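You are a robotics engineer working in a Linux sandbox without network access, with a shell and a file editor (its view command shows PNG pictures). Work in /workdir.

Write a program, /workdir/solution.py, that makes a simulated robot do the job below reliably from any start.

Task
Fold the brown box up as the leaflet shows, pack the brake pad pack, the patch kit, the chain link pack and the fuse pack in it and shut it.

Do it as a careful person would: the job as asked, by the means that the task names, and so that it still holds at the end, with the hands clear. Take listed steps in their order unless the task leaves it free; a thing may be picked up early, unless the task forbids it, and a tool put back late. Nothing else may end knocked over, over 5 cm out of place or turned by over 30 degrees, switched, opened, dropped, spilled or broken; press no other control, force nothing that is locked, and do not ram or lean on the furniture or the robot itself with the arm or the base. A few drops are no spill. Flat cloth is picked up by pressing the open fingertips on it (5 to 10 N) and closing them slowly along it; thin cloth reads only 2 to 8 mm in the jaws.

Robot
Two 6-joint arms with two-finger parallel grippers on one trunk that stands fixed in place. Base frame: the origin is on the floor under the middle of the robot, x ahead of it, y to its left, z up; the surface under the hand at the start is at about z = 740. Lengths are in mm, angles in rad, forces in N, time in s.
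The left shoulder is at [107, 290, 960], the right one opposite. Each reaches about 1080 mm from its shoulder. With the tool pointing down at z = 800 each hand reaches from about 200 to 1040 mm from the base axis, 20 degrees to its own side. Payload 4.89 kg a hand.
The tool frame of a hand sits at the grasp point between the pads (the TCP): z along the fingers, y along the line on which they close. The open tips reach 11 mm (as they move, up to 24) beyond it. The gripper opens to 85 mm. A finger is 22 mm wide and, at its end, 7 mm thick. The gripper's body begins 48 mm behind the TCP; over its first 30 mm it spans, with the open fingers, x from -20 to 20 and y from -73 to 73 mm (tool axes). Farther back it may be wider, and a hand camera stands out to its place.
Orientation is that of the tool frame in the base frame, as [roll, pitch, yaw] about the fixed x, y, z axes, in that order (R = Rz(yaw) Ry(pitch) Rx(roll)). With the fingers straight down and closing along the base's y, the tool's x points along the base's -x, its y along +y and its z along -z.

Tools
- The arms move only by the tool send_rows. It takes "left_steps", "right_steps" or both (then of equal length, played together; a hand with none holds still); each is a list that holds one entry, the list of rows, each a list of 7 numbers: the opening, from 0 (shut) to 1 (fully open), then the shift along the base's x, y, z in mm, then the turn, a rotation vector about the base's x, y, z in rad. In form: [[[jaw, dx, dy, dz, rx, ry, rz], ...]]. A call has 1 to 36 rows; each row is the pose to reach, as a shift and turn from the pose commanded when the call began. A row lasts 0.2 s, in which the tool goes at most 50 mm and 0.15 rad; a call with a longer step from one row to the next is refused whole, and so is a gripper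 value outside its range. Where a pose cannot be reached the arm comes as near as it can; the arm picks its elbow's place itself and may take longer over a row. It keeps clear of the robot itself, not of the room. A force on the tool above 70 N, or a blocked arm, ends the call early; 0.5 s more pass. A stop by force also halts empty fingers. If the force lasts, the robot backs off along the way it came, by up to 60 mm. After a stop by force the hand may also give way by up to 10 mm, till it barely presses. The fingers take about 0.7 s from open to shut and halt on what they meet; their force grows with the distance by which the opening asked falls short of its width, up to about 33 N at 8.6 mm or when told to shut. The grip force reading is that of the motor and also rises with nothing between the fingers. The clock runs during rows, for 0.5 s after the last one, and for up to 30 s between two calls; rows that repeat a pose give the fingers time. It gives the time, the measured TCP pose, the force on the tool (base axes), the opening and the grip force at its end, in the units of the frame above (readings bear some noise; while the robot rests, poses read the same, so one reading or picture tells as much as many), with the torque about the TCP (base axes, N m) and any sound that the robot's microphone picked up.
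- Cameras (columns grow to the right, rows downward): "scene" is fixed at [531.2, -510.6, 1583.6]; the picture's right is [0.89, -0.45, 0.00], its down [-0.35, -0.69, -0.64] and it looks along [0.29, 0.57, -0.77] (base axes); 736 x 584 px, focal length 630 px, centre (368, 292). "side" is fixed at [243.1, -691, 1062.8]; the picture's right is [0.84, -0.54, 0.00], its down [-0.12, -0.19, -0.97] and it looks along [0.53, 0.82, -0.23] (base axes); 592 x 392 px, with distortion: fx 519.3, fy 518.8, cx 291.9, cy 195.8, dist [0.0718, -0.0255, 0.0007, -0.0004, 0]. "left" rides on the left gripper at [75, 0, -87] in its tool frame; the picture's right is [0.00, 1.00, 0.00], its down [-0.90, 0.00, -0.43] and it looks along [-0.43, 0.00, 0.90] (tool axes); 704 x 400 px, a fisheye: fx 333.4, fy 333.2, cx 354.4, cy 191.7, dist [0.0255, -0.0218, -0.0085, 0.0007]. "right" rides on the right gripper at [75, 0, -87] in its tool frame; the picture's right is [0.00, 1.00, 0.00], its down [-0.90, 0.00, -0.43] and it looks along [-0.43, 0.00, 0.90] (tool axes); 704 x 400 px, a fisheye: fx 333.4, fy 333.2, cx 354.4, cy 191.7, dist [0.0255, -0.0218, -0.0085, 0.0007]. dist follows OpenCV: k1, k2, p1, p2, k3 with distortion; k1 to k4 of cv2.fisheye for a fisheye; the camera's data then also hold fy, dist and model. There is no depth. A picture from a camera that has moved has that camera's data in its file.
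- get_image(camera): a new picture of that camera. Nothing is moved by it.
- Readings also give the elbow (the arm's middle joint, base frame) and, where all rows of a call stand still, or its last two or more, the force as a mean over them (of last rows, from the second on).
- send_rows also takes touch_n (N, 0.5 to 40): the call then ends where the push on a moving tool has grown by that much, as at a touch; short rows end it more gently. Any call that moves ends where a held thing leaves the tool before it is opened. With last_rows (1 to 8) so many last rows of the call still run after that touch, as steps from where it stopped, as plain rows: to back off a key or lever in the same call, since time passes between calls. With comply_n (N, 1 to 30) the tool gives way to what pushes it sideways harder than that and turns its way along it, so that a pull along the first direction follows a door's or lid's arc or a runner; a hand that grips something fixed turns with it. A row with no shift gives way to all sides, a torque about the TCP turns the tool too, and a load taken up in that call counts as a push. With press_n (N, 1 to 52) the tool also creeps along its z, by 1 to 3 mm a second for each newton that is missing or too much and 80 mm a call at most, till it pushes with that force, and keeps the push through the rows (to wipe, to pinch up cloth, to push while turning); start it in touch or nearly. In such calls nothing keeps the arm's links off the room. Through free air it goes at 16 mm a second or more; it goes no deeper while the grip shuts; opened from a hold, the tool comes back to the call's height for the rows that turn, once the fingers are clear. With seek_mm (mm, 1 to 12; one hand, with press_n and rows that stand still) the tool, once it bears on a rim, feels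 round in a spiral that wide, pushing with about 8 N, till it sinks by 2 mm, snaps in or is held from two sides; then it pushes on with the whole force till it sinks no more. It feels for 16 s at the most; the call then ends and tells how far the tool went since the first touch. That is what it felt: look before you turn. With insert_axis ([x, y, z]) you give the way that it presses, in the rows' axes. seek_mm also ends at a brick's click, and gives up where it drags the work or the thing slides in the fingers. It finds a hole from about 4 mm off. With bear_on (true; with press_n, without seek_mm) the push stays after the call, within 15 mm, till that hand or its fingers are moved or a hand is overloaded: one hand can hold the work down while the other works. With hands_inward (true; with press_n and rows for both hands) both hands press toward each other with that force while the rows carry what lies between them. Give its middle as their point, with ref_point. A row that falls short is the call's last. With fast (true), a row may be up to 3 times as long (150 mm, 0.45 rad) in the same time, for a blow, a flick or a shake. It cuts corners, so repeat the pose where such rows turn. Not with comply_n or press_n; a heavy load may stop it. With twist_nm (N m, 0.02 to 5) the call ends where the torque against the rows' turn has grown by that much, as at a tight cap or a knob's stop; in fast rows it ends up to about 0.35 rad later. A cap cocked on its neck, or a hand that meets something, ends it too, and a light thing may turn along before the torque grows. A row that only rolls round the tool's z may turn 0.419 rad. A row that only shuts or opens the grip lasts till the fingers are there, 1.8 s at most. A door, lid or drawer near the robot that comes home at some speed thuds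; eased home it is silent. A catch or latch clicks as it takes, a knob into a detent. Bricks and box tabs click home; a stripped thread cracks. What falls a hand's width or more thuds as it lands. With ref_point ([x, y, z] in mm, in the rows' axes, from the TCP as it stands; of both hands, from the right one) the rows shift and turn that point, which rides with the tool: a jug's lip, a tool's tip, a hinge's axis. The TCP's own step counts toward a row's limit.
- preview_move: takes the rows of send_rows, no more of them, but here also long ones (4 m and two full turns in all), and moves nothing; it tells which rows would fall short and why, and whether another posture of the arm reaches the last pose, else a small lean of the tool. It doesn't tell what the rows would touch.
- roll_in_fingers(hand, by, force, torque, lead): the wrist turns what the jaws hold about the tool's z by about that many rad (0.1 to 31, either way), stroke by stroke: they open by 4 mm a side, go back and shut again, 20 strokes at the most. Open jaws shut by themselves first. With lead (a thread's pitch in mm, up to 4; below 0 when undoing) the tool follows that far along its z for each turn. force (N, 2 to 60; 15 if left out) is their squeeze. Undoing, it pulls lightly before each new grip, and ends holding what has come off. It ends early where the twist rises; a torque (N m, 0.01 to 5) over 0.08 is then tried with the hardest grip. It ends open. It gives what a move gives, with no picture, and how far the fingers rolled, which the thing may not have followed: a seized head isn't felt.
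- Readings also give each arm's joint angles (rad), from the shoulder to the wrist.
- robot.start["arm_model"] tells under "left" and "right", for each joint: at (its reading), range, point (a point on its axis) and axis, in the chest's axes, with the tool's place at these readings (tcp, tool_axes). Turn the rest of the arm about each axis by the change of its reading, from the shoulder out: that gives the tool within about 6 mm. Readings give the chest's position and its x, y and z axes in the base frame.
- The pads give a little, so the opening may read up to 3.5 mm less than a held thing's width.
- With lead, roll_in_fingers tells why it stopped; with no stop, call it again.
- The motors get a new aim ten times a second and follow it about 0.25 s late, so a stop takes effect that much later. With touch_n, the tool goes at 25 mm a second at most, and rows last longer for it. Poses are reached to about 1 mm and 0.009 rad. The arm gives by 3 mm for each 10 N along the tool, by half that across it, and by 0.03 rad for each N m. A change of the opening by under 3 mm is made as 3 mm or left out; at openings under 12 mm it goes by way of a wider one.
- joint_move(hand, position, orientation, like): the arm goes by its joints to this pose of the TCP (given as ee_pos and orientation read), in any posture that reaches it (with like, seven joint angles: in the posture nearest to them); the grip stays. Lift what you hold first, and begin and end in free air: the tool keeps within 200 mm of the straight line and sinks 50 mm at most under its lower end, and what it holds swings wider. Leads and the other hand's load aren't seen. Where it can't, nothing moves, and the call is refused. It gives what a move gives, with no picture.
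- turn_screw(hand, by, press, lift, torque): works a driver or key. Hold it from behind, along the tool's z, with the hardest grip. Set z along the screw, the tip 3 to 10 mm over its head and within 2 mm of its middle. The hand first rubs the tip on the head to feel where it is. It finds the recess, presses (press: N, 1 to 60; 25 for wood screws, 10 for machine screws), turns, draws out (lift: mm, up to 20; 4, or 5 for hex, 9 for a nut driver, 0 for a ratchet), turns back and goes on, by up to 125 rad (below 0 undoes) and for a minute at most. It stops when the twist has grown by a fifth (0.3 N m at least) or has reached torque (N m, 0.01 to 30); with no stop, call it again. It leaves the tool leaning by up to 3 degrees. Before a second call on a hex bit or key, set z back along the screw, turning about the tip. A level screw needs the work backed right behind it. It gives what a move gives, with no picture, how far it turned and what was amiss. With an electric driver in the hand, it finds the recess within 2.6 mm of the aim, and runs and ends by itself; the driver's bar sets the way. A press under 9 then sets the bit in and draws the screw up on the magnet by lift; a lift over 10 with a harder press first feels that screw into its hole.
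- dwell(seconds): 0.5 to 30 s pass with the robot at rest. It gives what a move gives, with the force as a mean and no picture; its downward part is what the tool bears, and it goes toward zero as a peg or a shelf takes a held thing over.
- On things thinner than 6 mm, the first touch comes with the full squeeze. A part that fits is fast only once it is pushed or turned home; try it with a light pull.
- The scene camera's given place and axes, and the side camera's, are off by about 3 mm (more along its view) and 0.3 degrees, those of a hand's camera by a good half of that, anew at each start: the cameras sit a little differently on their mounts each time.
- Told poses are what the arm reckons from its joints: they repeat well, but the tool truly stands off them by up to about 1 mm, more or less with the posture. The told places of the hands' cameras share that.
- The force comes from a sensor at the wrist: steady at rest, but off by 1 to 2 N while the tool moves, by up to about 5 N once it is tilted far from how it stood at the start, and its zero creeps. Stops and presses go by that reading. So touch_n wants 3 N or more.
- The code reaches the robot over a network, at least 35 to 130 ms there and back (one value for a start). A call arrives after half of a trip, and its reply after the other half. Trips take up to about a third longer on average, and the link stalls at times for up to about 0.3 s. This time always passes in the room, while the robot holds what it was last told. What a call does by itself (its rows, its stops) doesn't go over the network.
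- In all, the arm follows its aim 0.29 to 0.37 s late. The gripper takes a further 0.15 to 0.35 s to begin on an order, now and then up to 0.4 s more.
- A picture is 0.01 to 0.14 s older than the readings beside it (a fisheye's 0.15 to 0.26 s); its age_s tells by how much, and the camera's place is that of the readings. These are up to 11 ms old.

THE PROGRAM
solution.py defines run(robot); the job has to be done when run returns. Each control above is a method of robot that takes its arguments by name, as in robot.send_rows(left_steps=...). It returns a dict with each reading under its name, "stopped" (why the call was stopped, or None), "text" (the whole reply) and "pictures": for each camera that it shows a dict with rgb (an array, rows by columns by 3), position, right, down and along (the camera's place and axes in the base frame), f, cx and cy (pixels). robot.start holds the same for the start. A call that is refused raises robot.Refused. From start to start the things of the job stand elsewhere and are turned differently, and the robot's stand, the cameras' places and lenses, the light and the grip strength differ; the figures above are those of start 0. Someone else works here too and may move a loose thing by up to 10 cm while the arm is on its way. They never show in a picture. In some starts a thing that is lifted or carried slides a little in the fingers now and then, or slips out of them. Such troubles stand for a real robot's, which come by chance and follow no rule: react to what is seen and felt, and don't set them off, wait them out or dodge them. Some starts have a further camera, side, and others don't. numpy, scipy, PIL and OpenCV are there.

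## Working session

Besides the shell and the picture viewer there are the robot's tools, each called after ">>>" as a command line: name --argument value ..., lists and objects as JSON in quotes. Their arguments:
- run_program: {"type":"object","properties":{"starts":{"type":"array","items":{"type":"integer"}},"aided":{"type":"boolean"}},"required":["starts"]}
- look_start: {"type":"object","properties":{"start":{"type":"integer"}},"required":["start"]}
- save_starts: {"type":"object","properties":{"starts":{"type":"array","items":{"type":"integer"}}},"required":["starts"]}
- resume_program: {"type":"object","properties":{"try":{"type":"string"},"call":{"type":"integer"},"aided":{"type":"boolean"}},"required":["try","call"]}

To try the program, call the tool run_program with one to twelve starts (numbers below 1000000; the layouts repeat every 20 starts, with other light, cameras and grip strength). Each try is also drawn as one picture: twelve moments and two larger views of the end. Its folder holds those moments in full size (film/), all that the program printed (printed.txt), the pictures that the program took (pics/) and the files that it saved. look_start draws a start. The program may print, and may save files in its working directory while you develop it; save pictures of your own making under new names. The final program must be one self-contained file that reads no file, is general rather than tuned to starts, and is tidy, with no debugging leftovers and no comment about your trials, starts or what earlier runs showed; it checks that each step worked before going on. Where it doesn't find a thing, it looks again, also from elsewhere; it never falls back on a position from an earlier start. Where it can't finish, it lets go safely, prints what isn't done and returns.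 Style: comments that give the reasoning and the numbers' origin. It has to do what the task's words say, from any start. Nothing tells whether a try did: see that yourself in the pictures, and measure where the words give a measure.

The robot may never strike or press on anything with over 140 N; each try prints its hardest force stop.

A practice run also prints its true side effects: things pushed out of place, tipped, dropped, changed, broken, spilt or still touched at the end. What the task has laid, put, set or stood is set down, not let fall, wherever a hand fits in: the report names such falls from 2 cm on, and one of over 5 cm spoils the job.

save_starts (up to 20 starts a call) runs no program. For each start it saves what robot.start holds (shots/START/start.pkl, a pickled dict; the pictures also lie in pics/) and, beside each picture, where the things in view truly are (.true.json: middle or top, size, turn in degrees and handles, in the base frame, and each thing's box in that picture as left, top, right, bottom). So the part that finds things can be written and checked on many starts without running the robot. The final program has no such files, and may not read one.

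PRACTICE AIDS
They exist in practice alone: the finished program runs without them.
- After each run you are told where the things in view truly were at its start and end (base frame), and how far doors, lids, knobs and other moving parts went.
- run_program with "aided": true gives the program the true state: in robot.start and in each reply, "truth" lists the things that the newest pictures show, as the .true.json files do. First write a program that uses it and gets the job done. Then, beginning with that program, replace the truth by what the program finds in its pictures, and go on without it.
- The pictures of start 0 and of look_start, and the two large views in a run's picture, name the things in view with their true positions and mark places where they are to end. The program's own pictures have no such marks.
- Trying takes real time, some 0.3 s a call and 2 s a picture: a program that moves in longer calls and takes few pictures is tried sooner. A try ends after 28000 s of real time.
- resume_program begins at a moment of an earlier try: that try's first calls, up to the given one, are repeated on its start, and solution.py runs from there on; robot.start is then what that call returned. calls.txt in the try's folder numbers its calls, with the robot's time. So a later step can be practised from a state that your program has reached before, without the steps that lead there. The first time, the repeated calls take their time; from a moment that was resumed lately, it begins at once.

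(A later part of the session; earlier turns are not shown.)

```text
truly, parts that move: brown box back wall turns from 90 (shut) to 0 (open) degrees: -0 at the start, -1.7 to 90.5 on the way, 87.4 at the end; brown box right side turns from 90 (shut) to 0 (open) degrees: 0 at the start, 0 to 151.5 on the way, 90 at the end; brown box right back ear turns from 90 (shut) to 0 (open) degrees: 0 at the start, -47.2 to 150.8 on the way, 89.4 at the end; brown box front wall turns from 90 (shut) to 0 (open) degrees: -0 at the start, -0.2 to 90.6 on the way, 89.4 at the end; brown box left side turns from 90 (shut) to 0 (open) degrees: 0 at the start, 0 to 151.3 on the way, 90 at the end; brown box right front ear turns from 90 (shut) to 0 (open) degrees: -0 at the start, -47.3 to 150.7 on the way, 89.6 at the end; brown box left back ear turns from 90 (shut) to 0 (open) degrees: 0 at the start, -46.2 to 150.7 on the way, 89.4 at the end; brown box wall top turns from 90 (shut) to 0 (open) degrees: -0 at the start, -1.4 to 95.1 on the way, 92 at the end
pack the patch kit: the patch kit is not in the fingers
The box is folded, packed and shut.

start 7025: the program ran to its end; ended at 814 s after 313 calls; force stops 0; side effects: none; picture: runs/056_start7025/film.png
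truly, at the start (base frame, mm): brown box middle [540.0, 109.0, 741.0], turned 177.0 degrees; brake pad pack middle [394.0, 404.0, 750.0], turned -84.0 degrees; brown box inside top [540.0, 107.0, 743.0], turned 177.0 degrees; patch kit middle [632.0, 394.0, 750.0], turned -139.0 degrees; chain link pack middle [499.0, 366.0, 749.0], turned -22.0 degrees; fuse pack middle [719.0, 363.0, 749.0], turned -169.0 degrees; brown box back wall middle [535.0, -2.0, 741.0], turned to -0.0 degrees (shut 90.0, open 0.0); brown box left back ear middle [655.0, -7.0, 741.0], turned to 0.0 degrees (shut 90.0, open 0.0); brown box lid middle [530.0, -108.0, 741.0], turned to 0.0 degrees (shut 90.0, open 0.0); brown box left lid wing middle [640.0, -116.0, 741.0], turned to 0.0 degrees (shut 90.0, open 0.0); brown box left side middle [661.0, 103.0, 741.0], turned to 0.0 degrees (shut 90.0, open 0.0); brown box right back ear middle [414.0, 4.0, 741.0], turned to 0.0 degrees (shut 90.0, open 0.0); brown box right lid wing middle [419.0, -106.0, 741.0], turned to 0.0 degrees (shut 90.0, open 0.0); brown box right side middle [419.0, 115.0, 741.0], turned to 0.0 degrees (shut 90.0, open 0.0); brown box lid flap middle [525.0, -209.0, 741.0], turned to 0.0 degrees (shut 90.0, open 0.0); brown box front wall middle [545.0, 220.0, 741.0], turned to -0.0 degrees (shut 90.0, open 0.0)
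truly, at the end (base frame, mm): brown box middle [480.0, 122.0, 741.0], turned -180.0 degrees; brake pad pack middle [442.0, 92.0, 753.0], turned 1.0 degrees; brown box inside top [480.0, 120.0, 743.0], turned -180.0 degrees; patch kit middle [516.0, 160.0, 753.0], turned -179.0 degrees; chain link pack middle [442.0, 158.0, 752.0], turned 1.0 degrees; fuse pack middle [518.0, 93.0, 752.0], turned -179.0 degrees; brown box wall top middle [479.0, 206.0, 790.0], turned to 92.4 degrees (shut 90.0, open 0.0); brown box right front ear middle [412.0, 205.0, 766.0], turned to 89.6 degrees (shut 90.0, open 0.0); brown box front wall middle [479.0, 209.0, 766.0], turned to 89.4 degrees (shut 90.0, open 0.0); brown box inner wall middle [479.0, 202.0, 766.0], turned to 86.8 degrees (shut 90.0, open 0.0); brown box lid flap middle [479.0, 197.0, 767.0], turned to 86.1 degrees (shut 90.0, open 0.0); brown box lid middle [480.0, 115.0, 789.0], turned to 93.6 degrees (shut 90.0, open 0.0); brown box left front ear middle [546.0, 206.0, 766.0], turned to 89.6 degrees (shut 90.0, open 0.0); brown box right lid wing middle [388.0, 117.0, 770.0], turned to 92.1 degrees (shut 90.0, open 0.0); brown box right side middle [383.0, 122.0, 766.0], turned to 89.8 degrees (shut 90.0, open 0.0); brown box back wall middle [480.0, 34.0, 766.0], turned to 87.5 degrees (shut 90.0, open 0.0)
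truly, parts that move: brown box back wall turns from 90 (shut) to 0 (open) degrees: -0 at the start, -1.7 to 90.5 on the way, 87.5 at the end; brown box left back ear turns from 90 (shut) to 0 (open) degrees: 0 at the start, -42 to 151.5 on the way, 89.4 at the end; brown box lid turns from 90 (shut) to 0 (open) degrees: 0 at the start, -0.4 to 93.6 on the way, 93.6 at the end; brown box left lid wing turns from 90 (shut) to 0 (open) degrees: 0 at the start, 0 to 159.5 on the way, 93.6 at the end; brown box left side turns from 90 (shut) to 0 (open) degrees: 0 at the start, 0 to 150.2 on the way, 89.7 at the end; brown box right back ear turns from 90 (shut) to 0 (open) degrees: 0 at the start, -47.8 to 151.2 on the way, 89.4 at the end; brown box right lid wing turns from 90 (shut) to 0 (open) degrees: 0 at the start, 0 to 156.8 on the way, 92.1 at the end; brown box right side turns from 90 (shut) to 0 (open) degrees: 0 at the start, 0 to 151.6 on the way, 89.8 at the end
The box is folded, packed and shut.

start 7020: the program ran to its end; ended at 961 s after 377 calls; force stops 0; side effects: none; picture: runs/056_start7020/film.png
truly, at the start (base frame, mm): brown box middle [745.0, 79.0, 741.0], turned -173.0 degrees; brake pad pack middle [613.0, 309.0, 750.0], turned 145.0 degrees; brown box inside top [746.0, 77.0, 743.0], turned -173.0 degrees; patch kit middle [689.0, 413.0, 750.0], turned -157.0 degrees; chain link pack middle [881.0, 408.0, 749.0], turned -44.0 degrees; fuse pack middle [710.0, 325.0, 749.0], turned 78.0 degrees; brown box right back ear middle [638.0, -45.0, 741.0], turned to 0.0 degrees (shut 90.0, open 0.0); brown box right lid wing middle [661.0, -153.0, 741.0], turned to 0.0 degrees (shut 90.0, open 0.0); brown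 box right side middle [625.0, 65.0, 741.0], turned to 0.0 degrees (shut 90.0, open 0.0); brown box back wall middle [758.0, -31.0, 741.0], turned to -0.0 degrees (shut 90.0, open 0.0); brown box lid middle [771.0, -137.0, 741.0], turned to 0.0 degrees (shut 90.0, open 0.0); brown box lid flap middle [783.0, -237.0, 741.0], turned to 0.0 degrees (shut 90.0, open 0.0); brown box right front ear middle [612.0, 177.0, 741.0], turned to -0.0 degrees (shut 90.0, open 0.0); brown box left lid wing middle [881.0, -127.0, 741.0], turned to 0.0 degrees (shut 90.0, open 0.0)
truly, at the end (base frame, mm): brown box middle [703.0, 72.0, 741.0], turned -176.0 degrees; brake pad pack middle [669.0, 39.0, 753.0], turned -176.0 degrees; brown box inside top [703.0, 70.0, 743.0], turned -176.0 degrees; patch kit middle [740.0, 111.0, 753.0], turned -176.0 degrees; chain link pack middle [665.0, 106.0, 752.0], turned 4.0 degrees; fuse pack middle [743.0, 45.0, 752.0], turned 4.0 degrees; brown box wall top middle [697.0, 155.0, 790.0], turned to 90.8 degrees (shut 90.0, open 0.0); brown box right front ear middle [630.0, 151.0, 766.0], turned to 89.6 degrees (shut 90.0, open 0.0); brown box front wall middle [697.0, 159.0, 766.0], turned to 89.4 degrees (shut 90.0, open 0.0); brown box lid flap middle [698.0, 147.0, 768.0], turned to 86.4 degrees (shut 90.0, open 0.0); brown box inner wall middle [697.0, 152.0, 766.0], turned to 88.4 degrees (shut 90.0, open 0.0); brown box lid middle [704.0, 65.0, 789.0], turned to 93.2 degrees (shut 90.0, open 0.0); brown box left front ear middle [765.0, 160.0, 766.0], turned to 89.6 degrees (shut 90.0, open 0.0); brown box right lid wing middle [612.0, 62.0, 770.0], turned to 90.6 degrees (shut 90.0, open 0.0); brown box right side middle [607.0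, 65.0, 766.0], turned to 89.4 degrees (shut 90.0, open 0.0); brown box back wall middle [709.0, -15.0, 766.0], turned to 87.5 degrees (shut 90.0, open 0.0)
truly, parts that move: brown box right back ear turns from 90 (shut) to 0 (open) degrees: 0 at the start, -40 to 151 on the way, 89.4 at the end; brown box right lid wing turns from 90 (shut) to 0 (open) degrees: 0 at the start, 0 to 155 on the way, 90.6 at the end; brown box right side turns from 90 (shut) to 0 (open) degrees: 0 at the start, 0 to 149.6 on the way, 89.4 at the end; brown box back wall turns from 90 (shut) to 0 (open) degrees: -0 at the start, -1.5 to 90.5 on the way, 87.5 at the end; brown box lid turns from 90 (shut) to 0 (open) degrees: 0 at the start, -0.4 to 93.2 on the way, 93.2 at the end; brown box lid flap turns from 90 (shut) to 0 (open) degrees: 0 at the start, 0 to 108.5 on the way, 86.4 at the end; brown box right front ear turns from 90 (shut) to 0 (open) degrees: -0 at the start, -40 to 152.3 on the way, 89.6 at the end; brown box left lid wing turns from 90 (shut) to 0 (open) degrees: 0 at the start, 0 to 157.7 on the way, 92 at the end
pack the patch kit: the patch kit is not in the fingers
The box is folded, packed and shut.

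start 7023: the program ran to its end; ended at 893 s after 341 calls; force stops 0; side effects: none; picture: runs/056_start7023/film.png
truly, at the start (base frame, mm): brown box middle [681.0, 115.0, 741.0], turned -170.0 degrees; brake pad pack middle [707.0, 381.0, 750.0], turned 162.0 degrees; brown box inside top [681.0, 113.0, 743.0], turned -170.0 degrees; patch kit middle [843.0, 440.0, 750.0], turned -76.0 degrees; chain link pack middle [857.0, 278.0, 749.0], turned -103.0 degrees; fuse pack middle [945.0, 416.0, 749.0], turned 73.0 degrees; brown box right lid wing middle [610.0, -121.0, 741.0], turned to 0.0 degrees (shut 90.0, open 0.0); brown box right back ear middle [581.0, -15.0, 741.0], turned to 0.0 degrees (shut 90.0, open 0.0); brown box inner wall middle [652.0, 279.0, 741.0], turned to -0.0 degrees (shut 90.0, open 0.0); brown box right front ear middle [542.0, 205.0, 741.0], turned to -0.0 degrees (shut 90.0, open 0.0); brown box lid middle [718.0, -99.0, 741.0], turned to 0.0 degrees (shut 90.0, open 0.0); brown box back wall middle [700.0, 5.0, 741.0], turned to -0.0 degrees (shut 90.0, open 0.0); brown box wall top middle [656.0, 252.0, 741.0], turned to -0.0 degrees (shut 90.0, open 0.0); brown box right side middle [561.0, 94.0, 741.0], turned to 0.0 degrees (shut 90.0, open 0.0); brown box lid flap middle [736.0, -199.0, 741.0], turned to 0.0 degrees (shut 90.0, open 0.0); brown box front wall middle [661.0, 225.0, 741.0], turned to -0.0 degrees (shut 90.0, open 0.0)
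truly, at the end (base frame, mm): brown box middle [678.0, 107.0, 741.0], turned -175.0 degrees; brake pad pack middle [642.0, 75.0, 753.0], turned -175.0 degrees; brown box inside top [678.0, 105.0, 743.0], turned -175.0 degrees; patch kit middle [713.0, 148.0, 753.0], turned 5.0 degrees; chain link pack middle [636.0, 141.0, 752.0], turned -175.0 degrees; fuse pack middle [720.0, 82.0, 752.0], turned -175.0 degrees; brown box wall top middle [671.0, 190.0, 790.0], turned to 91.8 degrees (shut 90.0, open 0.0); brown box right front ear middle [604.0, 184.0, 766.0], turned to 89.6 degrees (shut 90.0, open 0.0); brown box front wall middle [671.0, 193.0, 766.0], turned to 89.4 degrees (shut 90.0, open 0.0); brown box inner wall middle [671.0, 186.0, 766.0], turned to 87.4 degrees (shut 90.0, open 0.0); brown box lid flap middle [672.0, 182.0, 766.0], turned to 85.6 degrees (shut 90.0, open 0.0); brown box lid middle [678.0, 100.0, 788.0], turned to 94.0 degrees (shut 90.0, open 0.0); brown box left front ear middle [738.0, 195.0, 766.0], turned to 89.6 degrees (shut 90.0, open 0.0); brown box right lid wing middle [587.0, 95.0, 769.0], turned to 92.0 degrees (shut 90.0, open 0.0); brown box right side middle [582.0, 99.0, 766.0], turned to 90.3 degrees (shut 90.0, open 0.0); brown box back wall middle [685.0, 19.0, 766.0], turned to 87.5 degrees (shut 90.0, open 0.0)
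truly, parts that move: brown box right lid wing turns from 90 (shut) to 0 (open) degrees: 0 at the start, 0 to 156.6 on the way, 92 at the end; brown box right back ear turns from 90 (shut) to 0 (open) degrees: 0 at the start, -45.5 to 151.6 on the way, 89.5 at the end; brown box inner wall turns from 90 (shut) to 0 (open) degrees: -0 at the start, -0 to 138.5 on the way, 87.4 at the end; brown box right front ear turns from 90 (shut) to 0 (open) degrees: -0 at the start, -45.5 to 151.4 on the way, 89.6 at the end; brown box lid turns from 90 (shut) to 0 (open) degrees: 0 at the start, -0.4 to 94 on the way, 94 at the end; brown box back wall turns from 90 (shut) to 0 (open) degrees: -0 at the start, -1.7 to 90.5 on the way, 87.5 at the end; brown box wall top turns from 90 (shut) to 0 (open) degrees: -0 at the start, -1.3 to 95 on the way, 91.8 at the end; brown box right side turns from 90 (shut) to 0 (open) degrees: 0 at the start, 0 to 151 on the way, 90.3 at the end
The box is folded, packed and shut.

start 7028: the program ran to its end; ended at 854 s after 323 calls; force stops 0; side effects: none; picture: runs/056_start7028/film.png
truly, at the start (base frame, mm): brown box middle [801.0, 115.0, 741.0], turned -174.0 degrees; brake pad pack middle [711.0, 415.0, 750.0], turned 95.0 degrees; brown box inside top [802.0, 113.0, 743.0], turned -174.0 degrees; patch kit middle [939.0, 471.0, 750.0], turned 60.0 degrees; chain link pack middle [612.0, 412.0, 749.0], turned 175.0 degrees; fuse pack middle [920.0, 368.0, 749.0], turned -77.0 degrees; brown box right back ear middle [693.0, -8.0, 741.0], turned to 0.0 degrees (shut 90.0, open 0.0); brown box right lid wing middle [714.0, -116.0, 741.0], turned to 0.0 degrees (shut 90.0, open 0.0); brown box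 right side middle [681.0, 102.0, 741.0], turned to 0.0 degrees (shut 90.0, open 0.0); brown box right front ear middle [669.0, 214.0, 741.0], turned to -0.0 degrees (shut 90.0, open 0.0); brown box back wall middle [813.0, 4.0, 741.0], turned to -0.0 degrees (shut 90.0, open 0.0); brown box inner wall middle [784.0, 280.0, 741.0], turned to -0.0 degrees (shut 90.0, open 0.0); brown box lid middle [824.0, -101.0, 741.0], turned to 0.0 degrees (shut 90.0, open 0.0); brown box wall top middle [787.0, 253.0, 741.0], turned to -0.0 degrees (shut 90.0, open 0.0)
truly, at the end (base frame, mm): brown box middle [695.0, 104.0, 741.0], turned -175.0 degrees; brake pad pack middle [659.0, 71.0, 753.0], turned -175.0 degrees; brown box inside top [695.0, 102.0, 743.0], turned -175.0 degrees; patch kit middle [730.0, 144.0, 753.0], turned -175.0 degrees; chain link pack middle [652.0, 138.0, 752.0], turned -175.0 degrees; fuse pack middle [736.0, 78.0, 752.0], turned 4.0 degrees; brown box wall top middle [687.0, 187.0, 790.0], turned to 92.4 degrees (shut 90.0, open 0.0); brown box right front ear middle [620.0, 181.0, 766.0], turned to 89.6 degrees (shut 90.0, open 0.0); brown box lid flap middle [688.0, 179.0, 770.0], turned to 86.9 degrees (shut 90.0, open 0.0); brown box front wall middle [687.0, 191.0, 766.0], turned to 89.4 degrees (shut 90.0, open 0.0); brown box inner wall middle [688.0, 183.0, 766.0], turned to 86.8 degrees (shut 90.0, open 0.0); brown box lid middle [695.0, 97.0, 790.0], turned to 92.8 degrees (shut 90.0, open 0.0); brown box left front ear middle [755.0, 193.0, 766.0], turned to 89.6 degrees (shut 90.0, open 0.0); brown box right lid wing middle [603.0, 92.0, 771.0], turned to 89.8 degrees (shut 90.0, open 0.0); brown box right side middle [599.0, 95.0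, 766.0], turned to 89.5 degrees (shut 90.0, open 0.0); brown box back wall middle [703.0, 17.0, 766.0], turned to 87.4 degrees (shut 90.0, open 0.0)
truly, parts that move: brown box right back ear turns from 90 (shut) to 0 (open) degrees: 0 at the start, -41.2 to 152 on the way, 89.4 at the end; brown box right lid wing turns from 90 (shut) to 0 (open) degrees: 0 at the start, 0 to 153.3 on the way, 89.8 at the end; brown box right side turns from 90 (shut) to 0 (open) degrees: 0 at the start, 0 to 149.9 on the way, 89.5 at the end; brown box right front ear turns from 90 (shut) to 0 (open) degrees: -0 at the start, -41.3 to 152.2 on the way, 89.6 at the end; brown box back wall turns from 90 (shut) to 0 (open) degrees: -0 at the start, -1.4 to 90.5 on the way, 87.4 at the end; brown box inner wall turns from 90 (shut) to 0 (open) degrees: -0 at the start, -0 to 136.1 on the way, 86.8 at the end; brown box lid turns from 90 (shut) to 0 (open) degrees: 0 at the start, -0.3 to 92.8 on the way, 92.8 at the end; brown box wall top turns from 90 (shut) to 0 (open) degrees: -0 at the start, -0.5 to 94.5 on the way, 92.4 at the end
The box is folded, packed and shut.

start 7033: the program ran to its end; ended at 866 s after 323 calls; force stops 0; side effects: none; picture: runs/056_start7033/film.png
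truly, at the start (base frame, mm): brown box middle [708.0, 9.0, 741.0], turned -167.0 degrees; brake pad pack middle [882.0, 452.0, 750.0], turned -125.0 degrees; brown box inside top [709.0, 7.0, 743.0], turned -167.0 degrees; patch kit middle [644.0, 388.0, 750.0], turned 120.0 degrees; chain link pack middle [832.0, 255.0, 749.0], turned 155.0 degrees; fuse pack middle [872.0, 352.0, 749.0], turned 10.0 degrees; brown box right back ear middle [616.0, -127.0, 741.0], turned to 0.0 degrees (shut 90.0, open 0.0); brown box right side middle [591.0, -19.0, 741.0], turned to 0.0 degrees (shut 90.0, open 0.0); brown box right lid wing middle [651.0, -232.0, 741.0], turned to 0.0 degrees (shut 90.0, open 0.0); brown box back wall middle [734.0, -100.0, 741.0], turned to -0.0 degrees (shut 90.0, open 0.0); brown box right front ear middle [565.0, 90.0, 741.0], turned to -0.0 degrees (shut 90.0, open 0.0); brown box lid middle [759.0, -203.0, 741.0], turned to 0.0 degrees (shut 90.0, open 0.0); brown box front wall middle [683.0, 117.0, 741.0], turned to -0.0 degrees (shut 90.0, open 0.0); brown box lid flap middle [782.0, -302.0, 741.0], turned to 0.0 degrees (shut 90.0, open 0.0); brown box inner wall middle [670.0, 171.0, 741.0], turned to -0.0 degrees (shut 90.0, open 0.0); brown box wall top middle [676.0, 144.0, 741.0], turned to -0.0 degrees (shut 90.0, open 0.0)
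truly, at the end (base frame, mm): brown box middle [683.0, -3.0, 741.0], turned -172.0 degrees; brake pad pack middle [651.0, -38.0, 753.0], turned 8.0 degrees; brown box inside top [684.0, -5.0, 743.0], turned -172.0 degrees; patch kit middle [717.0, 39.0, 753.0], turned -172.0 degrees; chain link pack middle [641.0, 28.0, 752.0], turned -172.0 degrees; fuse pack middle [725.0, -28.0, 752.0], turned 8.0 degrees; brown box wall top middle [672.0, 80.0, 790.0], turned to 92.6 degrees (shut 90.0, open 0.0); brown box right front ear middle [605.0, 70.0, 766.0], turned to 89.6 degrees (shut 90.0, open 0.0); brown box front wall middle [671.0, 83.0, 766.0], turned to 89.4 degrees (shut 90.0, open 0.0); brown box lid flap middle [673.0, 71.0, 769.0], turned to 86.6 degrees (shut 90.0, open 0.0); brown box inner wall middle [672.0, 76.0, 766.0], turned to 86.6 degrees (shut 90.0, open 0.0); brown box lid middle [684.0, -10.0, 790.0], turned to 93.0 degrees (shut 90.0, open 0.0); brown box left front ear middle [739.0, 89.0, 766.0], turned to 89.6 degrees (shut 90.0, open 0.0); brown box right lid wing middle [593.0, -20.0, 771.0], turned to 90.0 degrees (shut 90.0, open 0.0); brown box right side middle [588.0, -16.0, 766.0], turned to 89.6 degrees (shut 90.0, open 0.0); brown box back wall middle [695.0, -90.0, 766.0], turned to 87.4 degrees (shut 90.0, open 0.0)
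truly, parts that move: brown box right back ear turns from 90 (shut) to 0 (open) degrees: 0 at the start, -38.8 to 150.8 on the way, 89.4 at the end; brown box right side turns from 90 (shut) to 0 (open) degrees: 0 at the start, 0 to 149.3 on the way, 89.6 at the end; brown box right lid wing turns from 90 (shut) to 0 (open) degrees: 0 at the start, 0 to 154.2 on the way, 90 at the end; brown box back wall turns from 90 (shut) to 0 (open) degrees: -0 at the start, -1 to 90.5 on the way, 87.4 at the end; brown box right front ear turns from 90 (shut) to 0 (open) degrees: -0 at the start, -38.9 to 151.7 on the way, 89.6 at the end; brown box lid turns from 90 (shut) to 0 (open) degrees: 0 at the start, -0.3 to 93 on the way, 93 at the end; brown box front wall turns from 90 (shut) to 0 (open) degrees: -0 at the start, -0.2 to 90.6 on the way, 89.4 at the end; brown box lid flap turns from 90 (shut) to 0 (open) degrees: 0 at the start, 0 to 108 on the way, 86.6 at the end
The box is folded, packed and shut.

start 7031: the program ran to its end; ended at 870 s after 345 calls; force stops 0; side effects: none; picture: runs/056_start7031/film.png
truly, at the start (base frame, mm): brown box middle [707.0, 91.0, 741.0], turned 169.0 degrees; brake pad pack middle [604.0, 331.0, 750.0], turned 23.0 degrees; brown box inside top [706.0, 89.0, 743.0], turned 169.0 degrees; patch kit middle [725.0, 444.0, 750.0], turned -148.0 degrees; chain link pack middle [881.0, 292.0, 749.0], turned 160.0 degrees; fuse pack middle [864.0, 432.0, 749.0], turned 27.0 degrees; brown box right lid wing middle [557.0, -105.0, 741.0], turned to 0.0 degrees (shut 90.0, open 0.0); brown box lid middle [666.0, -123.0, 741.0], turned to 0.0 degrees (shut 90.0, open 0.0); brown box right back ear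 middle [567.0, 4.0, 741.0], turned to 0.0 degrees (shut 90.0, open 0.0); brown box back wall middle [686.0, -19.0, 741.0], turned to -0.0 degrees (shut 90.0, open 0.0); brown box lid flap middle [647.0, -222.0, 741.0], turned to 0.0 degrees (shut 90.0, open 0.0); brown box left lid wing middle [775.0, -147.0, 741.0], turned to 0.0 degrees (shut 90.0, open 0.0); brown box right side middle [588.0, 113.0, 741.0], turned to 0.0 degrees (shut 90.0, open 0.0); brown box left back ear middle [805.0, -41.0, 741.0], turned to 0.0 degrees (shut 90.0, open 0.0); brown box right front ear middle [609.0, 224.0, 741.0], turned to -0.0 degrees (shut 90.0, open 0.0); brown box left side middle [826.0, 68.0, 741.0], turned to 0.0 degrees (shut 90.0, open 0.0)
truly, at the end (base frame, mm): brown box middle [688.0, 90.0, 741.0], turned 176.0 degrees; brake pad pack middle [648.0, 62.0, 753.0], turned -3.0 degrees; brown box inside top [688.0, 88.0, 743.0], turned 176.0 degrees; patch kit middle [729.0, 125.0, 753.0], turned 177.0 degrees; chain link pack middle [653.0, 129.0, 752.0], turned 177.0 degrees; fuse pack middle [725.0, 58.0, 752.0], turned -4.0 degrees; brown box wall top middle [693.0, 174.0, 790.0], turned to 92.5 degrees (shut 90.0, open 0.0); brown box right front ear middle [626.0, 178.0, 766.0], turned to 89.6 degrees (shut 90.0, open 0.0); brown box front wall middle [693.0, 177.0, 766.0], turned to 89.4 degrees (shut 90.0, open 0.0); brown box inner wall middle [693.0, 170.0, 766.0], turned to 86.6 degrees (shut 90.0, open 0.0); brown box lid flap middle [692.0, 165.0, 767.0], turned to 85.9 degrees (shut 90.0, open 0.0); brown box lid middle [687.0, 83.0, 789.0], turned to 93.8 degrees (shut 90.0, open 0.0); brown box left front ear middle [760.0, 169.0, 766.0],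 turned to 89.6 degrees (shut 90.0, open 0.0); brown box right lid wing middle [596.0, 91.0, 770.0], turned to 91.4 degrees (shut 90.0, open 0.0); brown box right side middle [591.0, 96.0, 766.0], turned to 89.5 degrees (shut 90.0, open 0.0); brown box back wall middle [682.0, 3.0, 766.0], turned to 87.5 degrees (shut 90.0, open 0.0)
truly, parts that move: brown box right lid wing turns from 90 (shut) to 0 (open) degrees: 0 at the start, 0 to 156.4 on the way, 91.4 at the end; brown box lid turns from 90 (shut) to 0 (open) degrees: 0 at the start, -0.4 to 93.8 on the way, 93.8 at the end; brown box right back ear turns from 90 (shut) to 0 (open) degrees: 0 at the start, -43.5 to 151.8 on the way, 89.4 at the end; brown box back wall turns from 90 (shut) to 0 (open) degrees: -0 at the start, -1.7 to 90.5 on the way, 87.5 at the end; brown box lid flap turns from 90 (shut) to 0 (open) degrees: 0 at the start, 0 to 107.7 on the way, 85.9 at the end; brown box left lid wing turns from 90 (shut) to 0 (open) degrees: 0 at the start, 0 to 159.8 on the way, 93.3 at the end; brown box right side turns from 90 (shut) to 0 (open) degrees: 0 at the start, 0 to 150.5 on the way, 89.5 at the end; brown box left back ear turns from 90 (shut) to 0 (open) degrees: 0 at the start, -41.6 to 151.8 on the way, 89.4 at the end
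pack the patch kit: the patch kit has been moved
The box is folded, packed and shut.

start 7034: the program ran to its end; ended at 921 s after 350 calls; force stops 0; side effects: none; picture: runs/056_start7034/film.png
truly, at the start (base frame, mm): brown box middle [586.0, 60.0, 741.0], turned -152.0 degrees; brake pad pack middle [664.0, 297.0, 750.0], turned 52.0 degrees; brown box inside top [587.0, 59.0, 743.0], turned -152.0 degrees; patch kit middle [579.0, 386.0, 750.0], turned 7.0 degrees; chain link pack middle [685.0, 429.0, 749.0], turned -162.0 degrees; fuse pack middle [835.0, 205.0, 749.0], turned -54.0 degrees; brown box right side middle [480.0, 3.0, 741.0], turned to 0.0 degrees (shut 90.0, open 0.0); brown box back wall middle [639.0, -38.0, 741.0], turned to -0.0 degrees (shut 90.0, open 0.0); brown box right back ear middle [533.0, -95.0, 741.0], turned to 0.0 degrees (shut 90.0, open 0.0); brown box inner wall middle [507.0, 207.0, 741.0], turned to -0.0 degrees (shut 90.0, open 0.0); brown box front wall middle [533.0, 158.0, 741.0], turned to -0.0 degrees (shut 90.0, open 0.0); brown box right front ear middle [426.0, 102.0, 741.0], turned to -0.0 degrees (shut 90.0, open 0.0); brown box lid middle [690.0, -131.0, 741.0], turned to 0.0 degrees (shut 90.0, open 0.0); brown box right lid wing middle [593.0, -186.0, 741.0], turned to 0.0 degrees (shut 90.0, open 0.0); brown box left side middle [693.0, 118.0, 741.0], turned to 0.0 degrees (shut 90.0, open 0.0); brown box left back ear middle [745.0, 20.0, 741.0], turned to 0.0 degrees (shut 90.0, open 0.0)
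truly, at the end (base frame, mm): brown box middle [569.0, 4.0, 741.0], turned -177.0 degrees; brake pad pack middle [531.0, -28.0, 753.0], turned 3.0 degrees; brown box inside top [569.0, 2.0, 743.0], turned -177.0 degrees; patch kit middle [604.0, 43.0, 753.0], turned 3.0 degrees; chain link pack middle [529.0, 40.0, 752.0], turned 3.0 degrees; fuse pack middle [609.0, -25.0, 752.0], turned 3.0 degrees; brown box wall top middle [565.0, 87.0, 790.0], turned to 91.9 degrees (shut 90.0, open 0.0); brown box right front ear middle [498.0, 84.0, 766.0], turned to 89.6 degrees (shut 90.0, open 0.0); brown box front wall middle [565.0, 91.0, 766.0], turned to 89.4 degrees (shut 90.0, open 0.0); brown box lid flap middle [566.0, 79.0, 768.0], turned to 86.2 degrees (shut 90.0, open 0.0); brown box inner wall middle [565.0, 84.0, 766.0], turned to 87.3 degrees (shut 90.0, open 0.0); brown box lid middle [569.0, -3.0, 789.0], turned to 93.5 degrees (shut 90.0, open 0.0); brown box left front ear middle [633.0, 90.0, 766.0], turned to 89.6 degrees (shut 90.0, open 0.0); brown box right lid wing middle [478.0, -4.0, 770.0], turned to 91.5 degrees (shut 90.0, open 0.0); brown box right side middle [472.0, 0.0, 766.0], turned to 89.7 degrees (shut 90.0, open 0.0); brown box back wall middle [573.0, -84.0, 766.0], turned to 87.5 degrees (shut 90.0, open 0.0)
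truly, parts that move: brown box right side turns from 90 (shut) to 0 (open) degrees: 0 at the start, 0 to 151.8 on the way, 89.7 at the end; brown box back wall turns from 90 (shut) to 0 (open) degrees: -0 at the start, -1.5 to 90.5 on the way, 87.5 at the end; brown box right back ear turns from 90 (shut) to 0 (open) degrees: 0 at the start, -48.6 to 151.3 on the way, 89.4 at the end; brown box inner wall turns from 90 (shut) to 0 (open) degrees: -0 at the start, -0 to 137 on the way, 87.3 at the end; brown box front wall turns from 90 (shut) to 0 (open) degrees: -0 at the start, -0.2 to 90.6 on the way, 89.4 at the end; brown box right front ear turns from 90 (shut) to 0 (open) degrees: -0 at the start, -48.6 to 153.2 on the way, 89.6 at the end; brown box lid turns from 90 (shut) to 0 (open) degrees: 0 at the start, -0.4 to 93.5 on the way, 93.5 at the end; brown box right lid wing turns from 90 (shut) to 0 (open) degrees: 0 at the start, 0 to 156.4 on the way, 91.5 at the end
The box is folded, packed and shut.

start 7037: the program ran to its end; ended at 888 s after 335 calls; force stops 0; side effects: none; picture: runs/056_start7037/film.png
truly, at the start (base frame, mm): brown box middle [709.0, 34.0, 741.0], turned -161.0 degrees; brake pad pack middle [884.0, 374.0, 750.0], turned 38.0 degrees; brown box inside top [710.0, 32.0, 743.0], turned -161.0 degrees; patch kit middle [645.0, 424.0, 750.0], turned 78.0 degrees; chain link pack middle [765.0, 309.0, 749.0], turned 79.0 degrees; fuse pack middle [852.0, 239.0, 749.0], turned 95.0 degrees; brown box right side middle [594.0, -5.0, 741.0], turned to 0.0 degrees (shut 90.0, open 0.0); brown box right back ear middle [630.0, -110.0, 741.0], turned to 0.0 degrees (shut 90.0, open 0.0); brown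 box right front ear middle [558.0, 102.0, 741.0], turned to -0.0 degrees (shut 90.0, open 0.0); brown box back wall middle [745.0, -71.0, 741.0], turned to -0.0 degrees (shut 90.0, open 0.0); brown box front wall middle [673.0, 139.0, 741.0], turned to -0.0 degrees (shut 90.0, open 0.0); brown box wall top middle [664.0, 166.0, 741.0], turned to -0.0 degrees (shut 90.0, open 0.0); brown box right lid wing middle [675.0, -210.0, 741.0], turned to 0.0 degrees (shut 90.0, open 0.0); brown box inner wall middle [656.0, 192.0, 741.0], turned to -0.0 degrees (shut 90.0, open 0.0); brown box lid middle [779.0, -172.0, 741.0], turned to 0.0 degrees (shut 90.0, open 0.0); brown box left side middle [824.0, 73.0, 741.0], turned to 0.0 degrees (shut 90.0, open 0.0)
truly, at the end (base frame, mm): brown box middle [638.0, 24.0, 741.0], turned -174.0 degrees; brake pad pack middle [602.0, -10.0, 753.0], turned 7.0 degrees; brown box inside top [638.0, 22.0, 743.0], turned -174.0 degrees; patch kit middle [669.0, 66.0, 753.0], turned -173.0 degrees; chain link pack middle [594.0, 57.0, 752.0], turned 7.0 degrees; fuse pack middle [679.0, -2.0, 752.0], turned -173.0 degrees; brown box wall top middle [628.0, 107.0, 790.0], turned to 92.3 degrees (shut 90.0, open 0.0); brown box right front ear middle [562.0, 99.0, 766.0], turned to 89.6 degrees (shut 90.0, open 0.0); brown box front wall middle [628.0, 110.0, 766.0], turned to 89.4 degrees (shut 90.0, open 0.0); brown box lid flap middle [629.0, 99.0, 768.0], turned to 86.2 degrees (shut 90.0, open 0.0); brown box inner wall middle [629.0, 103.0, 766.0], turned to 86.8 degrees (shut 90.0, open 0.0); brown box lid middle [639.0, 17.0, 789.0], turned to 93.4 degrees (shut 90.0, open 0.0); brown box left front ear middle [695.0, 115.0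, 766.0], turned to 89.6 degrees (shut 90.0, open 0.0); brown box right lid wing middle [547.0, 10.0, 770.0], turned to 91.0 degrees (shut 90.0, open 0.0); brown box right side middle [542.0, 13.0, 766.0], turned to 90.1 degrees (shut 90.0, open 0.0); brown box back wall middle [648.0, -63.0, 766.0], turned to 87.5 degrees (shut 90.0, open 0.0)
truly, parts that move: brown box right side turns from 90 (shut) to 0 (open) degrees: 0 at the start, 0 to 151 on the way, 90.1 at the end; brown box right back ear turns from 90 (shut) to 0 (open) degrees: 0 at the start, -45.4 to 151.9 on the way, 89.4 at the end; brown box right front ear turns from 90 (shut) to 0 (open) degrees: -0 at the start, -45.4 to 151.9 on the way, 89.6 at the end; brown box back wall turns from 90 (shut) to 0 (open) degrees: -0 at the start, -1.8 to 90.5 on the way, 87.5 at the end; brown box front wall turns from 90 (shut) to 0 (open) degrees: -0 at the start, -0.2 to 90.6 on the way, 89.4 at the end; brown box wall top turns from 90 (shut) to 0 (open) degrees: -0 at the start, -1.4 to 95.1 on the way, 92.3 at the end; brown box right lid wing turns from 90 (shut) to 0 (open) degrees: 0 at the start, 0 to 155.6 on the way, 91 at the end; brown box inner wall turns from 90 (shut) to 0 (open) degrees: -0 at the start, -0 to 138.1 on the way, 86.8 at the end
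The box is folded, packed and shut.

start 7029: the program ran to its end; ended at 965 s after 385 calls; force stops 0; side effects: none; picture: runs/056_start7029/film.png
truly, at the start (base frame, mm): brown box middle [571.0, 4.0, 741.0], turned 151.0 degrees; brake pad pack middle [590.0, 470.0, 750.0], turned -106.0 degrees; brown box inside top [571.0, 3.0, 743.0], turned 151.0 degrees; patch kit middle [624.0, 299.0, 750.0], turned 78.0 degrees; chain link pack middle [522.0, 309.0, 749.0], turned 179.0 degrees; fuse pack middle [726.0, 228.0, 749.0], turned -175.0 degrees; brown box back wall middle [518.0, -94.0, 741.0], turned to -0.0 degrees (shut 90.0, open 0.0); brown box left side middle [678.0, -54.0, 741.0], turned to 0.0 degrees (shut 90.0, open 0.0); brown box left back ear middle [625.0, -151.0, 741.0], turned to 0.0 degrees (shut 90.0, open 0.0); brown box right side middle [465.0, 62.0, 741.0], turned to 0.0 degrees (shut 90.0, open 0.0); brown box right back ear middle [412.0, -35.0, 741.0], turned to 0.0 degrees (shut 90.0, open 0.0); brown box lid middle [468.0, -187.0, 741.0], turned to 0.0 degrees (shut 90.0, open 0.0); brown box front wall middle [625.0, 102.0, 741.0], turned to -0.0 degrees (shut 90.0, open 0.0); brown box left lid wing middle [564.0, -243.0, 741.0], turned to 0.0 degrees (shut 90.0, open 0.0); brown box wall top middle [638.0, 126.0, 741.0], turned to -0.0 degrees (shut 90.0, open 0.0); brown box left front ear middle [731.0, 45.0, 741.0], turned to -0.0 degrees (shut 90.0, open 0.0)
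truly, at the end (base frame, mm): brown box middle [498.0, 77.0, 741.0], turned 178.0 degrees; brake pad pack middle [460.0, 48.0, 753.0], turned -1.0 degrees; brown box inside top [498.0, 76.0, 743.0], turned 178.0 degrees; patch kit middle [537.0, 113.0, 753.0], turned 179.0 degrees; chain link pack middle [460.0, 115.0, 752.0], turned 179.0 degrees; fuse pack middle [536.0, 46.0, 752.0], turned 178.0 degrees; brown box wall top middle [500.0, 161.0, 790.0], turned to 92.4 degrees (shut 90.0, open 0.0); brown box right front ear middle [433.0, 163.0, 766.0], turned to 89.6 degrees (shut 90.0, open 0.0); brown box lid flap middle [500.0, 153.0, 770.0], turned to 87.0 degrees (shut 90.0, open 0.0); brown box front wall middle [500.0, 164.0, 766.0], turned to 89.4 degrees (shut 90.0, open 0.0); brown box inner wall middle [500.0, 157.0, 766.0], turned to 86.8 degrees (shut 90.0, open 0.0); brown box lid middle [498.0, 70.0, 790.0], turned to 92.6 degrees (shut 90.0, open 0.0); brown box left front ear middle [568.0, 159.0, 766.0], turned to 89.6 degrees (shut 90.0, open 0.0); brown box right lid wing middle [406.0, 76.0, 771.0], turned to 90.7 degrees (shut 90.0, open 0.0); brown box right side middle [401.0, 80.0, 766.0], turned to 89.7 degrees (shut 90.0, open 0.0); brown box back wall middle [495.0, -10.0, 766.0], turned to 87.4 degrees (shut 90.0, open 0.0)
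truly, parts that move: brown box back wall turns from 90 (shut) to 0 (open) degrees: -0 at the start, -1.8 to 90.5 on the way, 87.4 at the end; brown box left side turns from 90 (shut) to 0 (open) degrees: 0 at the start, 0 to 152.4 on the way, 90.1 at the end; brown box left back ear turns from 90 (shut) to 0 (open) degrees: 0 at the start, -50.4 to 151.5 on the way, 89.4 at the end; brown box right side turns from 90 (shut) to 0 (open) degrees: 0 at the start, 0 to 150.4 on the way, 89.7 at the end; brown box right back ear turns from 90 (shut) to 0 (open) degrees: 0 at the start, -43.3 to 150.6 on the way, 89.4 at the end; brown box lid turns from 90 (shut) to 0 (open) degrees: 0 at the start, -0.4 to 92.6 on the way, 92.6 at the end; brown box front wall turns from 90 (shut) to 0 (open) degrees: -0 at the start, -0.2 to 90.6 on the way, 89.4 at the end; brown box left lid wing turns from 90 (shut) to 0 (open) degrees: 0 at the start, 0 to 157 on the way, 92 at the end
pack the brake pad pack: the brake pad pack has been moved
The box is folded, packed and shut.
```

View /workdir/runs/056_start7038/film.png

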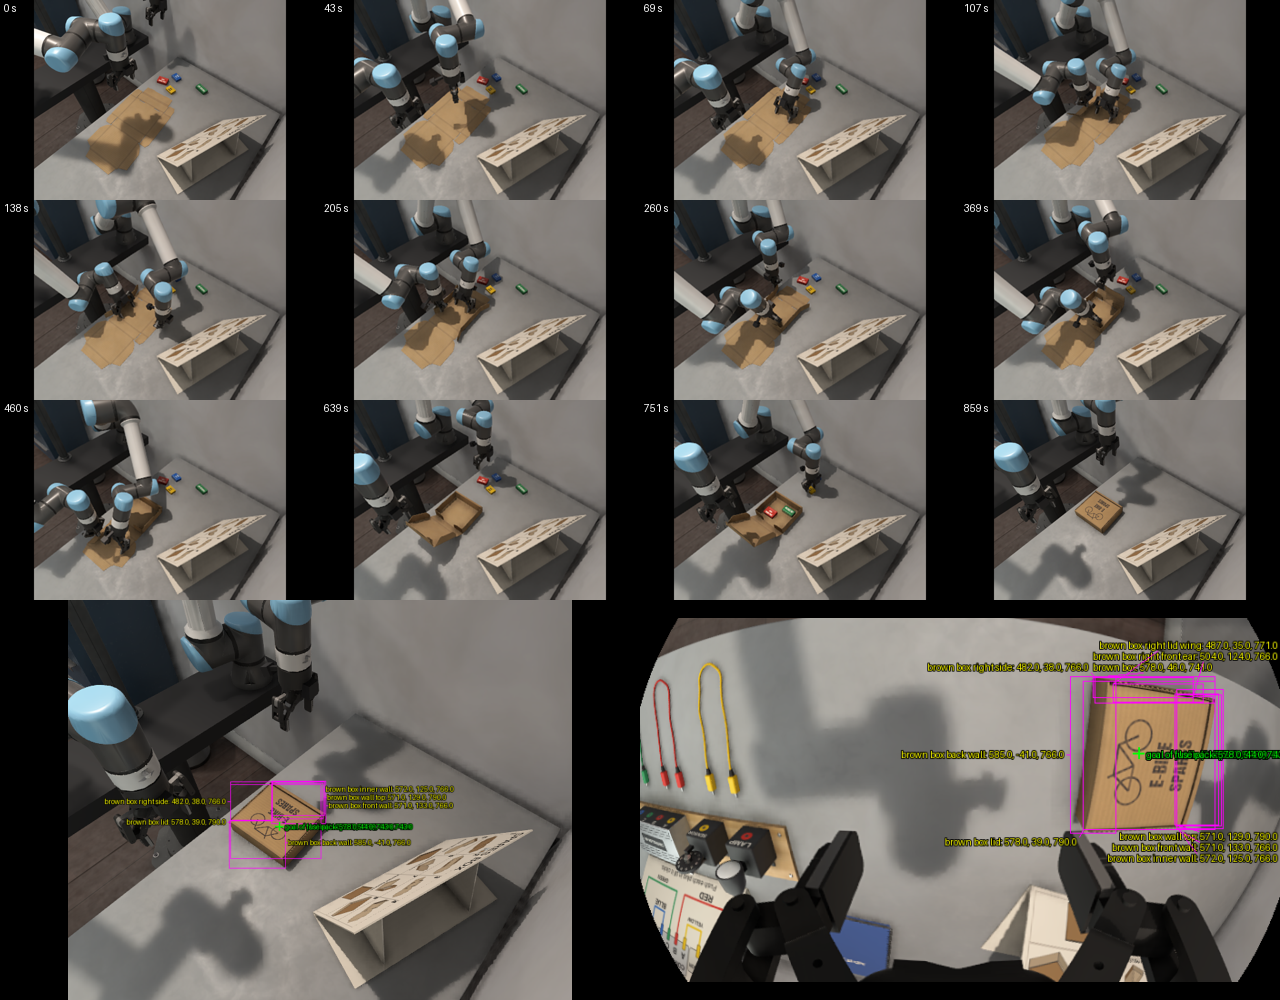

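```bash
cd /workdir && cat lg; ls runs/056_start7038 runs/056_start7038/film; for s in 7038 7020; do echo == $s; cat runs/056_start$s/printed.txt; wc -l runs/056_start$s/calls.txt; done; sed -n 215,275p runs/056_start7038/calls.txt | cut -c1-200
```

```text
#!/bin/bash
# ./lg RUN[_startS] [grep pattern]
r=${1%%_*}; s=; [[ $1 == *_* ]] && s=${1##*_}
for d in /workdir/runs/$(printf %03d $r)_start${s:-*}; do echo "#### $(basename $d)"
grep -E "${2:-.}" $d/log.txt | sed 's/  */ /g; s/\[ /[/g; s/ \]/]/g; s/\. / /g; s/\.\]/]/g' | cut -c1-200; done
runs/056_start7038:
calls.txt
film
film.png
pics
printed.txt
solution.py

runs/056_start7038/film:
00_0s.png
01_43s.png
02_69s.png
03_107s.png
04_138s.png
05_205s.png
06_260s.png
07_369s.png
08_460s.png
09_639s.png
10_751s.png
11_859s.png
== 7038
pack the patch kit: the patch kit is not in the fingers
The box is folded, packed and shut.
336 runs/056_start7038/calls.txt
== 7020
pack the patch kit: the patch kit is not in the fingers
The box is folded, packed and shut.
377 runs/056_start7020/calls.txt
215 617.1 s send_rows
216 623.6 s dwell
217 629.5 s send_rows
218 631.8 s send_rows
219 631.8 s get_image
220 633.1 s send_rows
221 637.2 s send_rows
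222 639.1 s send_rows
223 639.2 s get_image
224 641.5 s send_rows
225 641.5 s get_image
226 643.1 s send_rows
227 644.6 s send_rows
228 647.7 s send_rows
229 650.0 s send_rows
230 653.1 s send_rows
231 653.2 s get_image
232 654.8 s send_rows
233 658.4 s send_rows
234 660.5 s send_rows
235 661.8 s send_rows
236 663.3 s send_rows
237 663.4 s get_image
238 667.1 s send_rows
239 667.1 s get_image
240 671.5 s send_rows
241 671.6 s get_image
242 672.6 s send_rows
243 674.1 s send_rows
244 677.2 s send_rows
245 679.5 s send_rows
246 684.0 s send_rows
247 685.8 s send_rows
248 687.2 s send_rows
249 688.5 s send_rows
250 689.4 s send_rows
251 691.1 s send_rows
252 693.2 s send_rows
253 693.3 s get_image
254 693.3 s get_image
255 702.3 s send_rows
256 702.3 s get_image
257 704.3 s send_rows
258 704.3 s get_image
259 706.2 s send_rows
260 706.3 s get_image
261 711.1 s send_rows
262 711.1 s get_image
263 712.8 s send_rows
264 714.3 s send_rows
265 717.4 s send_rows
266 719.9 s send_rows
267 724.0 s send_rows
268 724.0 s get_image
269 725.7 s send_rows
270 729.3 s send_rows
271 731.4 s send_rows
272 732.7 s send_rows
273 734.8 s send_rows
274 734.9 s get_image
275 736.8 s send_rows
```

```bash
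cd /workdir && ls runs/056_start7038/pics | grep png | tr '\n' ' '; echo; ls runs/056_start7020/pics | grep png | tr '\n' ' '; echo; sed -n 235,305p runs/056_start7020/calls.txt | tr '\n' ';'
```

```text
000_left.png 000_right.png 000_scene.png 000_side.png 002_right.png 004_left.png 011_right.png 023_left.png 025_left.png 028_left.png 030_left.png 033_right.png 036_right.png 038_right.png 045_right.png 064_right.png 073_left.png 091_left.png 099_right.png 107_right.png 115_right.png 123_left.png 131_left.png 138_left.png 153_left.png 163_left.png 183_left.png 188_right.png 203_right.png 210_right.png 225_right.png 232_right.png 247_right.png 254_right.png 264_right.png 269_left.png 271_left.png 277_left.png 283_left.png 285_left.png 287_left.png 300_left.png 301_right.png 303_left.png 305_left.png 307_left.png 310_left.png 316_left.png 322_left.png 324_left.png 326_left.png 328_left.png 330_left.png 337_left.png 343_left.png 345_left.png 347_left.png 353_left.png 360_left.png 362_left.png 364_left.png 386_left.png 387_right.png 
000_left.png 000_right.png 000_scene.png 000_side.png 002_right.png 004_left.png 011_right.png 023_left.png 025_left.png 028_left.png 030_left.png 033_right.png 036_right.png 038_right.png 045_right.png 064_right.png 073_left.png 091_left.png 099_right.png 107_right.png 115_right.png 123_left.png 131_left.png 138_left.png 153_left.png 163_left.png 184_left.png 189_right.png 204_right.png 211_right.png 226_right.png 233_right.png 248_right.png 255_right.png 265_right.png 270_left.png 272_left.png 278_left.png 284_left.png 286_left.png 288_left.png 299_left.png 301_left.png 313_left.png 314_right.png 316_left.png 318_left.png 320_left.png 322_left.png 324_left.png 335_left.png 337_left.png 339_left.png 341_left.png 347_left.png 354_left.png 356_left.png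 358_left.png 360_left.png 362_left.png 372_left.png 374_left.png 381_left.png 387_left.png 389_left.png 391_left.png 397_left.png 404_left.png 406_left.png 408_left.png 429_left.png 430_right.png 
235 673.0 s send_rows;236 674.3 s send_rows;237 675.9 s send_rows;238 676.0 s get_image;239 679.5 s send_rows;240 679.7 s get_image;241 683.2 s send_rows;242 683.4 s get_image;243 684.5 s send_rows;244 686.0 s send_rows;245 689.2 s send_rows;246 691.5 s send_rows;247 695.1 s send_rows;248 698.7 s send_rows;249 700.9 s send_rows;250 702.2 s send_rows;251 703.7 s send_rows;252 703.8 s get_image;253 708.0 s send_rows;254 708.1 s get_image;255 709.7 s send_rows;256 711.3 s send_rows;257 714.4 s send_rows;258 716.9 s send_rows;259 720.6 s send_rows;260 721.5 s send_rows;261 722.4 s send_rows;262 723.4 s send_rows;263 726.0 s send_rows;264 728.5 s send_rows;265 728.6 s get_image;266 728.8 s get_image;267 737.6 s send_rows;268 737.8 s get_image;269 740.0 s send_rows;270 740.1 s get_image;271 742.0 s send_rows;272 742.1 s get_image;273 744.1 s send_rows;274 744.2 s get_image;275 749.5 s send_rows;276 749.6 s get_image;277 750.7 s send_rows;278 752.3 s send_rows;279 755.5 s send_rows;280 757.8 s send_rows;281 762.1 s send_rows;282 765.7 s send_rows;283 767.7 s send_rows;284 769.0 s send_rows;285 770.5 s send_rows;286 770.6 s get_image;287 772.6 s send_rows;288 772.7 s get_image;289 774.6 s send_rows;290 774.8 s get_image;291 779.6 s send_rows;292 779.7 s get_image;293 781.4 s send_rows;294 782.9 s send_rows;295 786.0 s send_rows;296 788.4 s send_rows;297 792.6 s send_rows;298 792.7 s get_image;299 794.4 s send_rows;300 798.0 s send_rows;301 800.2 s send_rows;302 801.5 s send_rows;303 803.7 s send_rows;304 803.8 s get_image;305 805.8 s send_rows;
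```

```bash
cd /workdir && python3 - <<'E'
from PIL import Image, ImageDraw
def sheet(run, names, out):
    ims=[]
    for n in names:
        im=Image.open(f'runs/{run}/pics/{n}.png').convert('RGB'); ImageDraw.Draw(im).text((5,5),n,fill=(255,255,0)); ims.append(im.resize((528,300)))
    W=3; H=(len(ims)+W-1)//W
    s=Image.new('RGB',(528*W,300*H))
    for i,im in enumerate(ims): s.paste(im,(528*(i%W),300*(i//W)))
    s.save(out)
sheet('056_start7038',['285_left','287_left','300_left','303_left','305_left','307_left'],'/tmp/s7038.png')
sheet('056_start7020',['286_left','288_left','299_left','301_left','313_left','316_left','318_left','320_left','322_left'],'/tmp/s7020.png')
E
```

```text
(no output)
```

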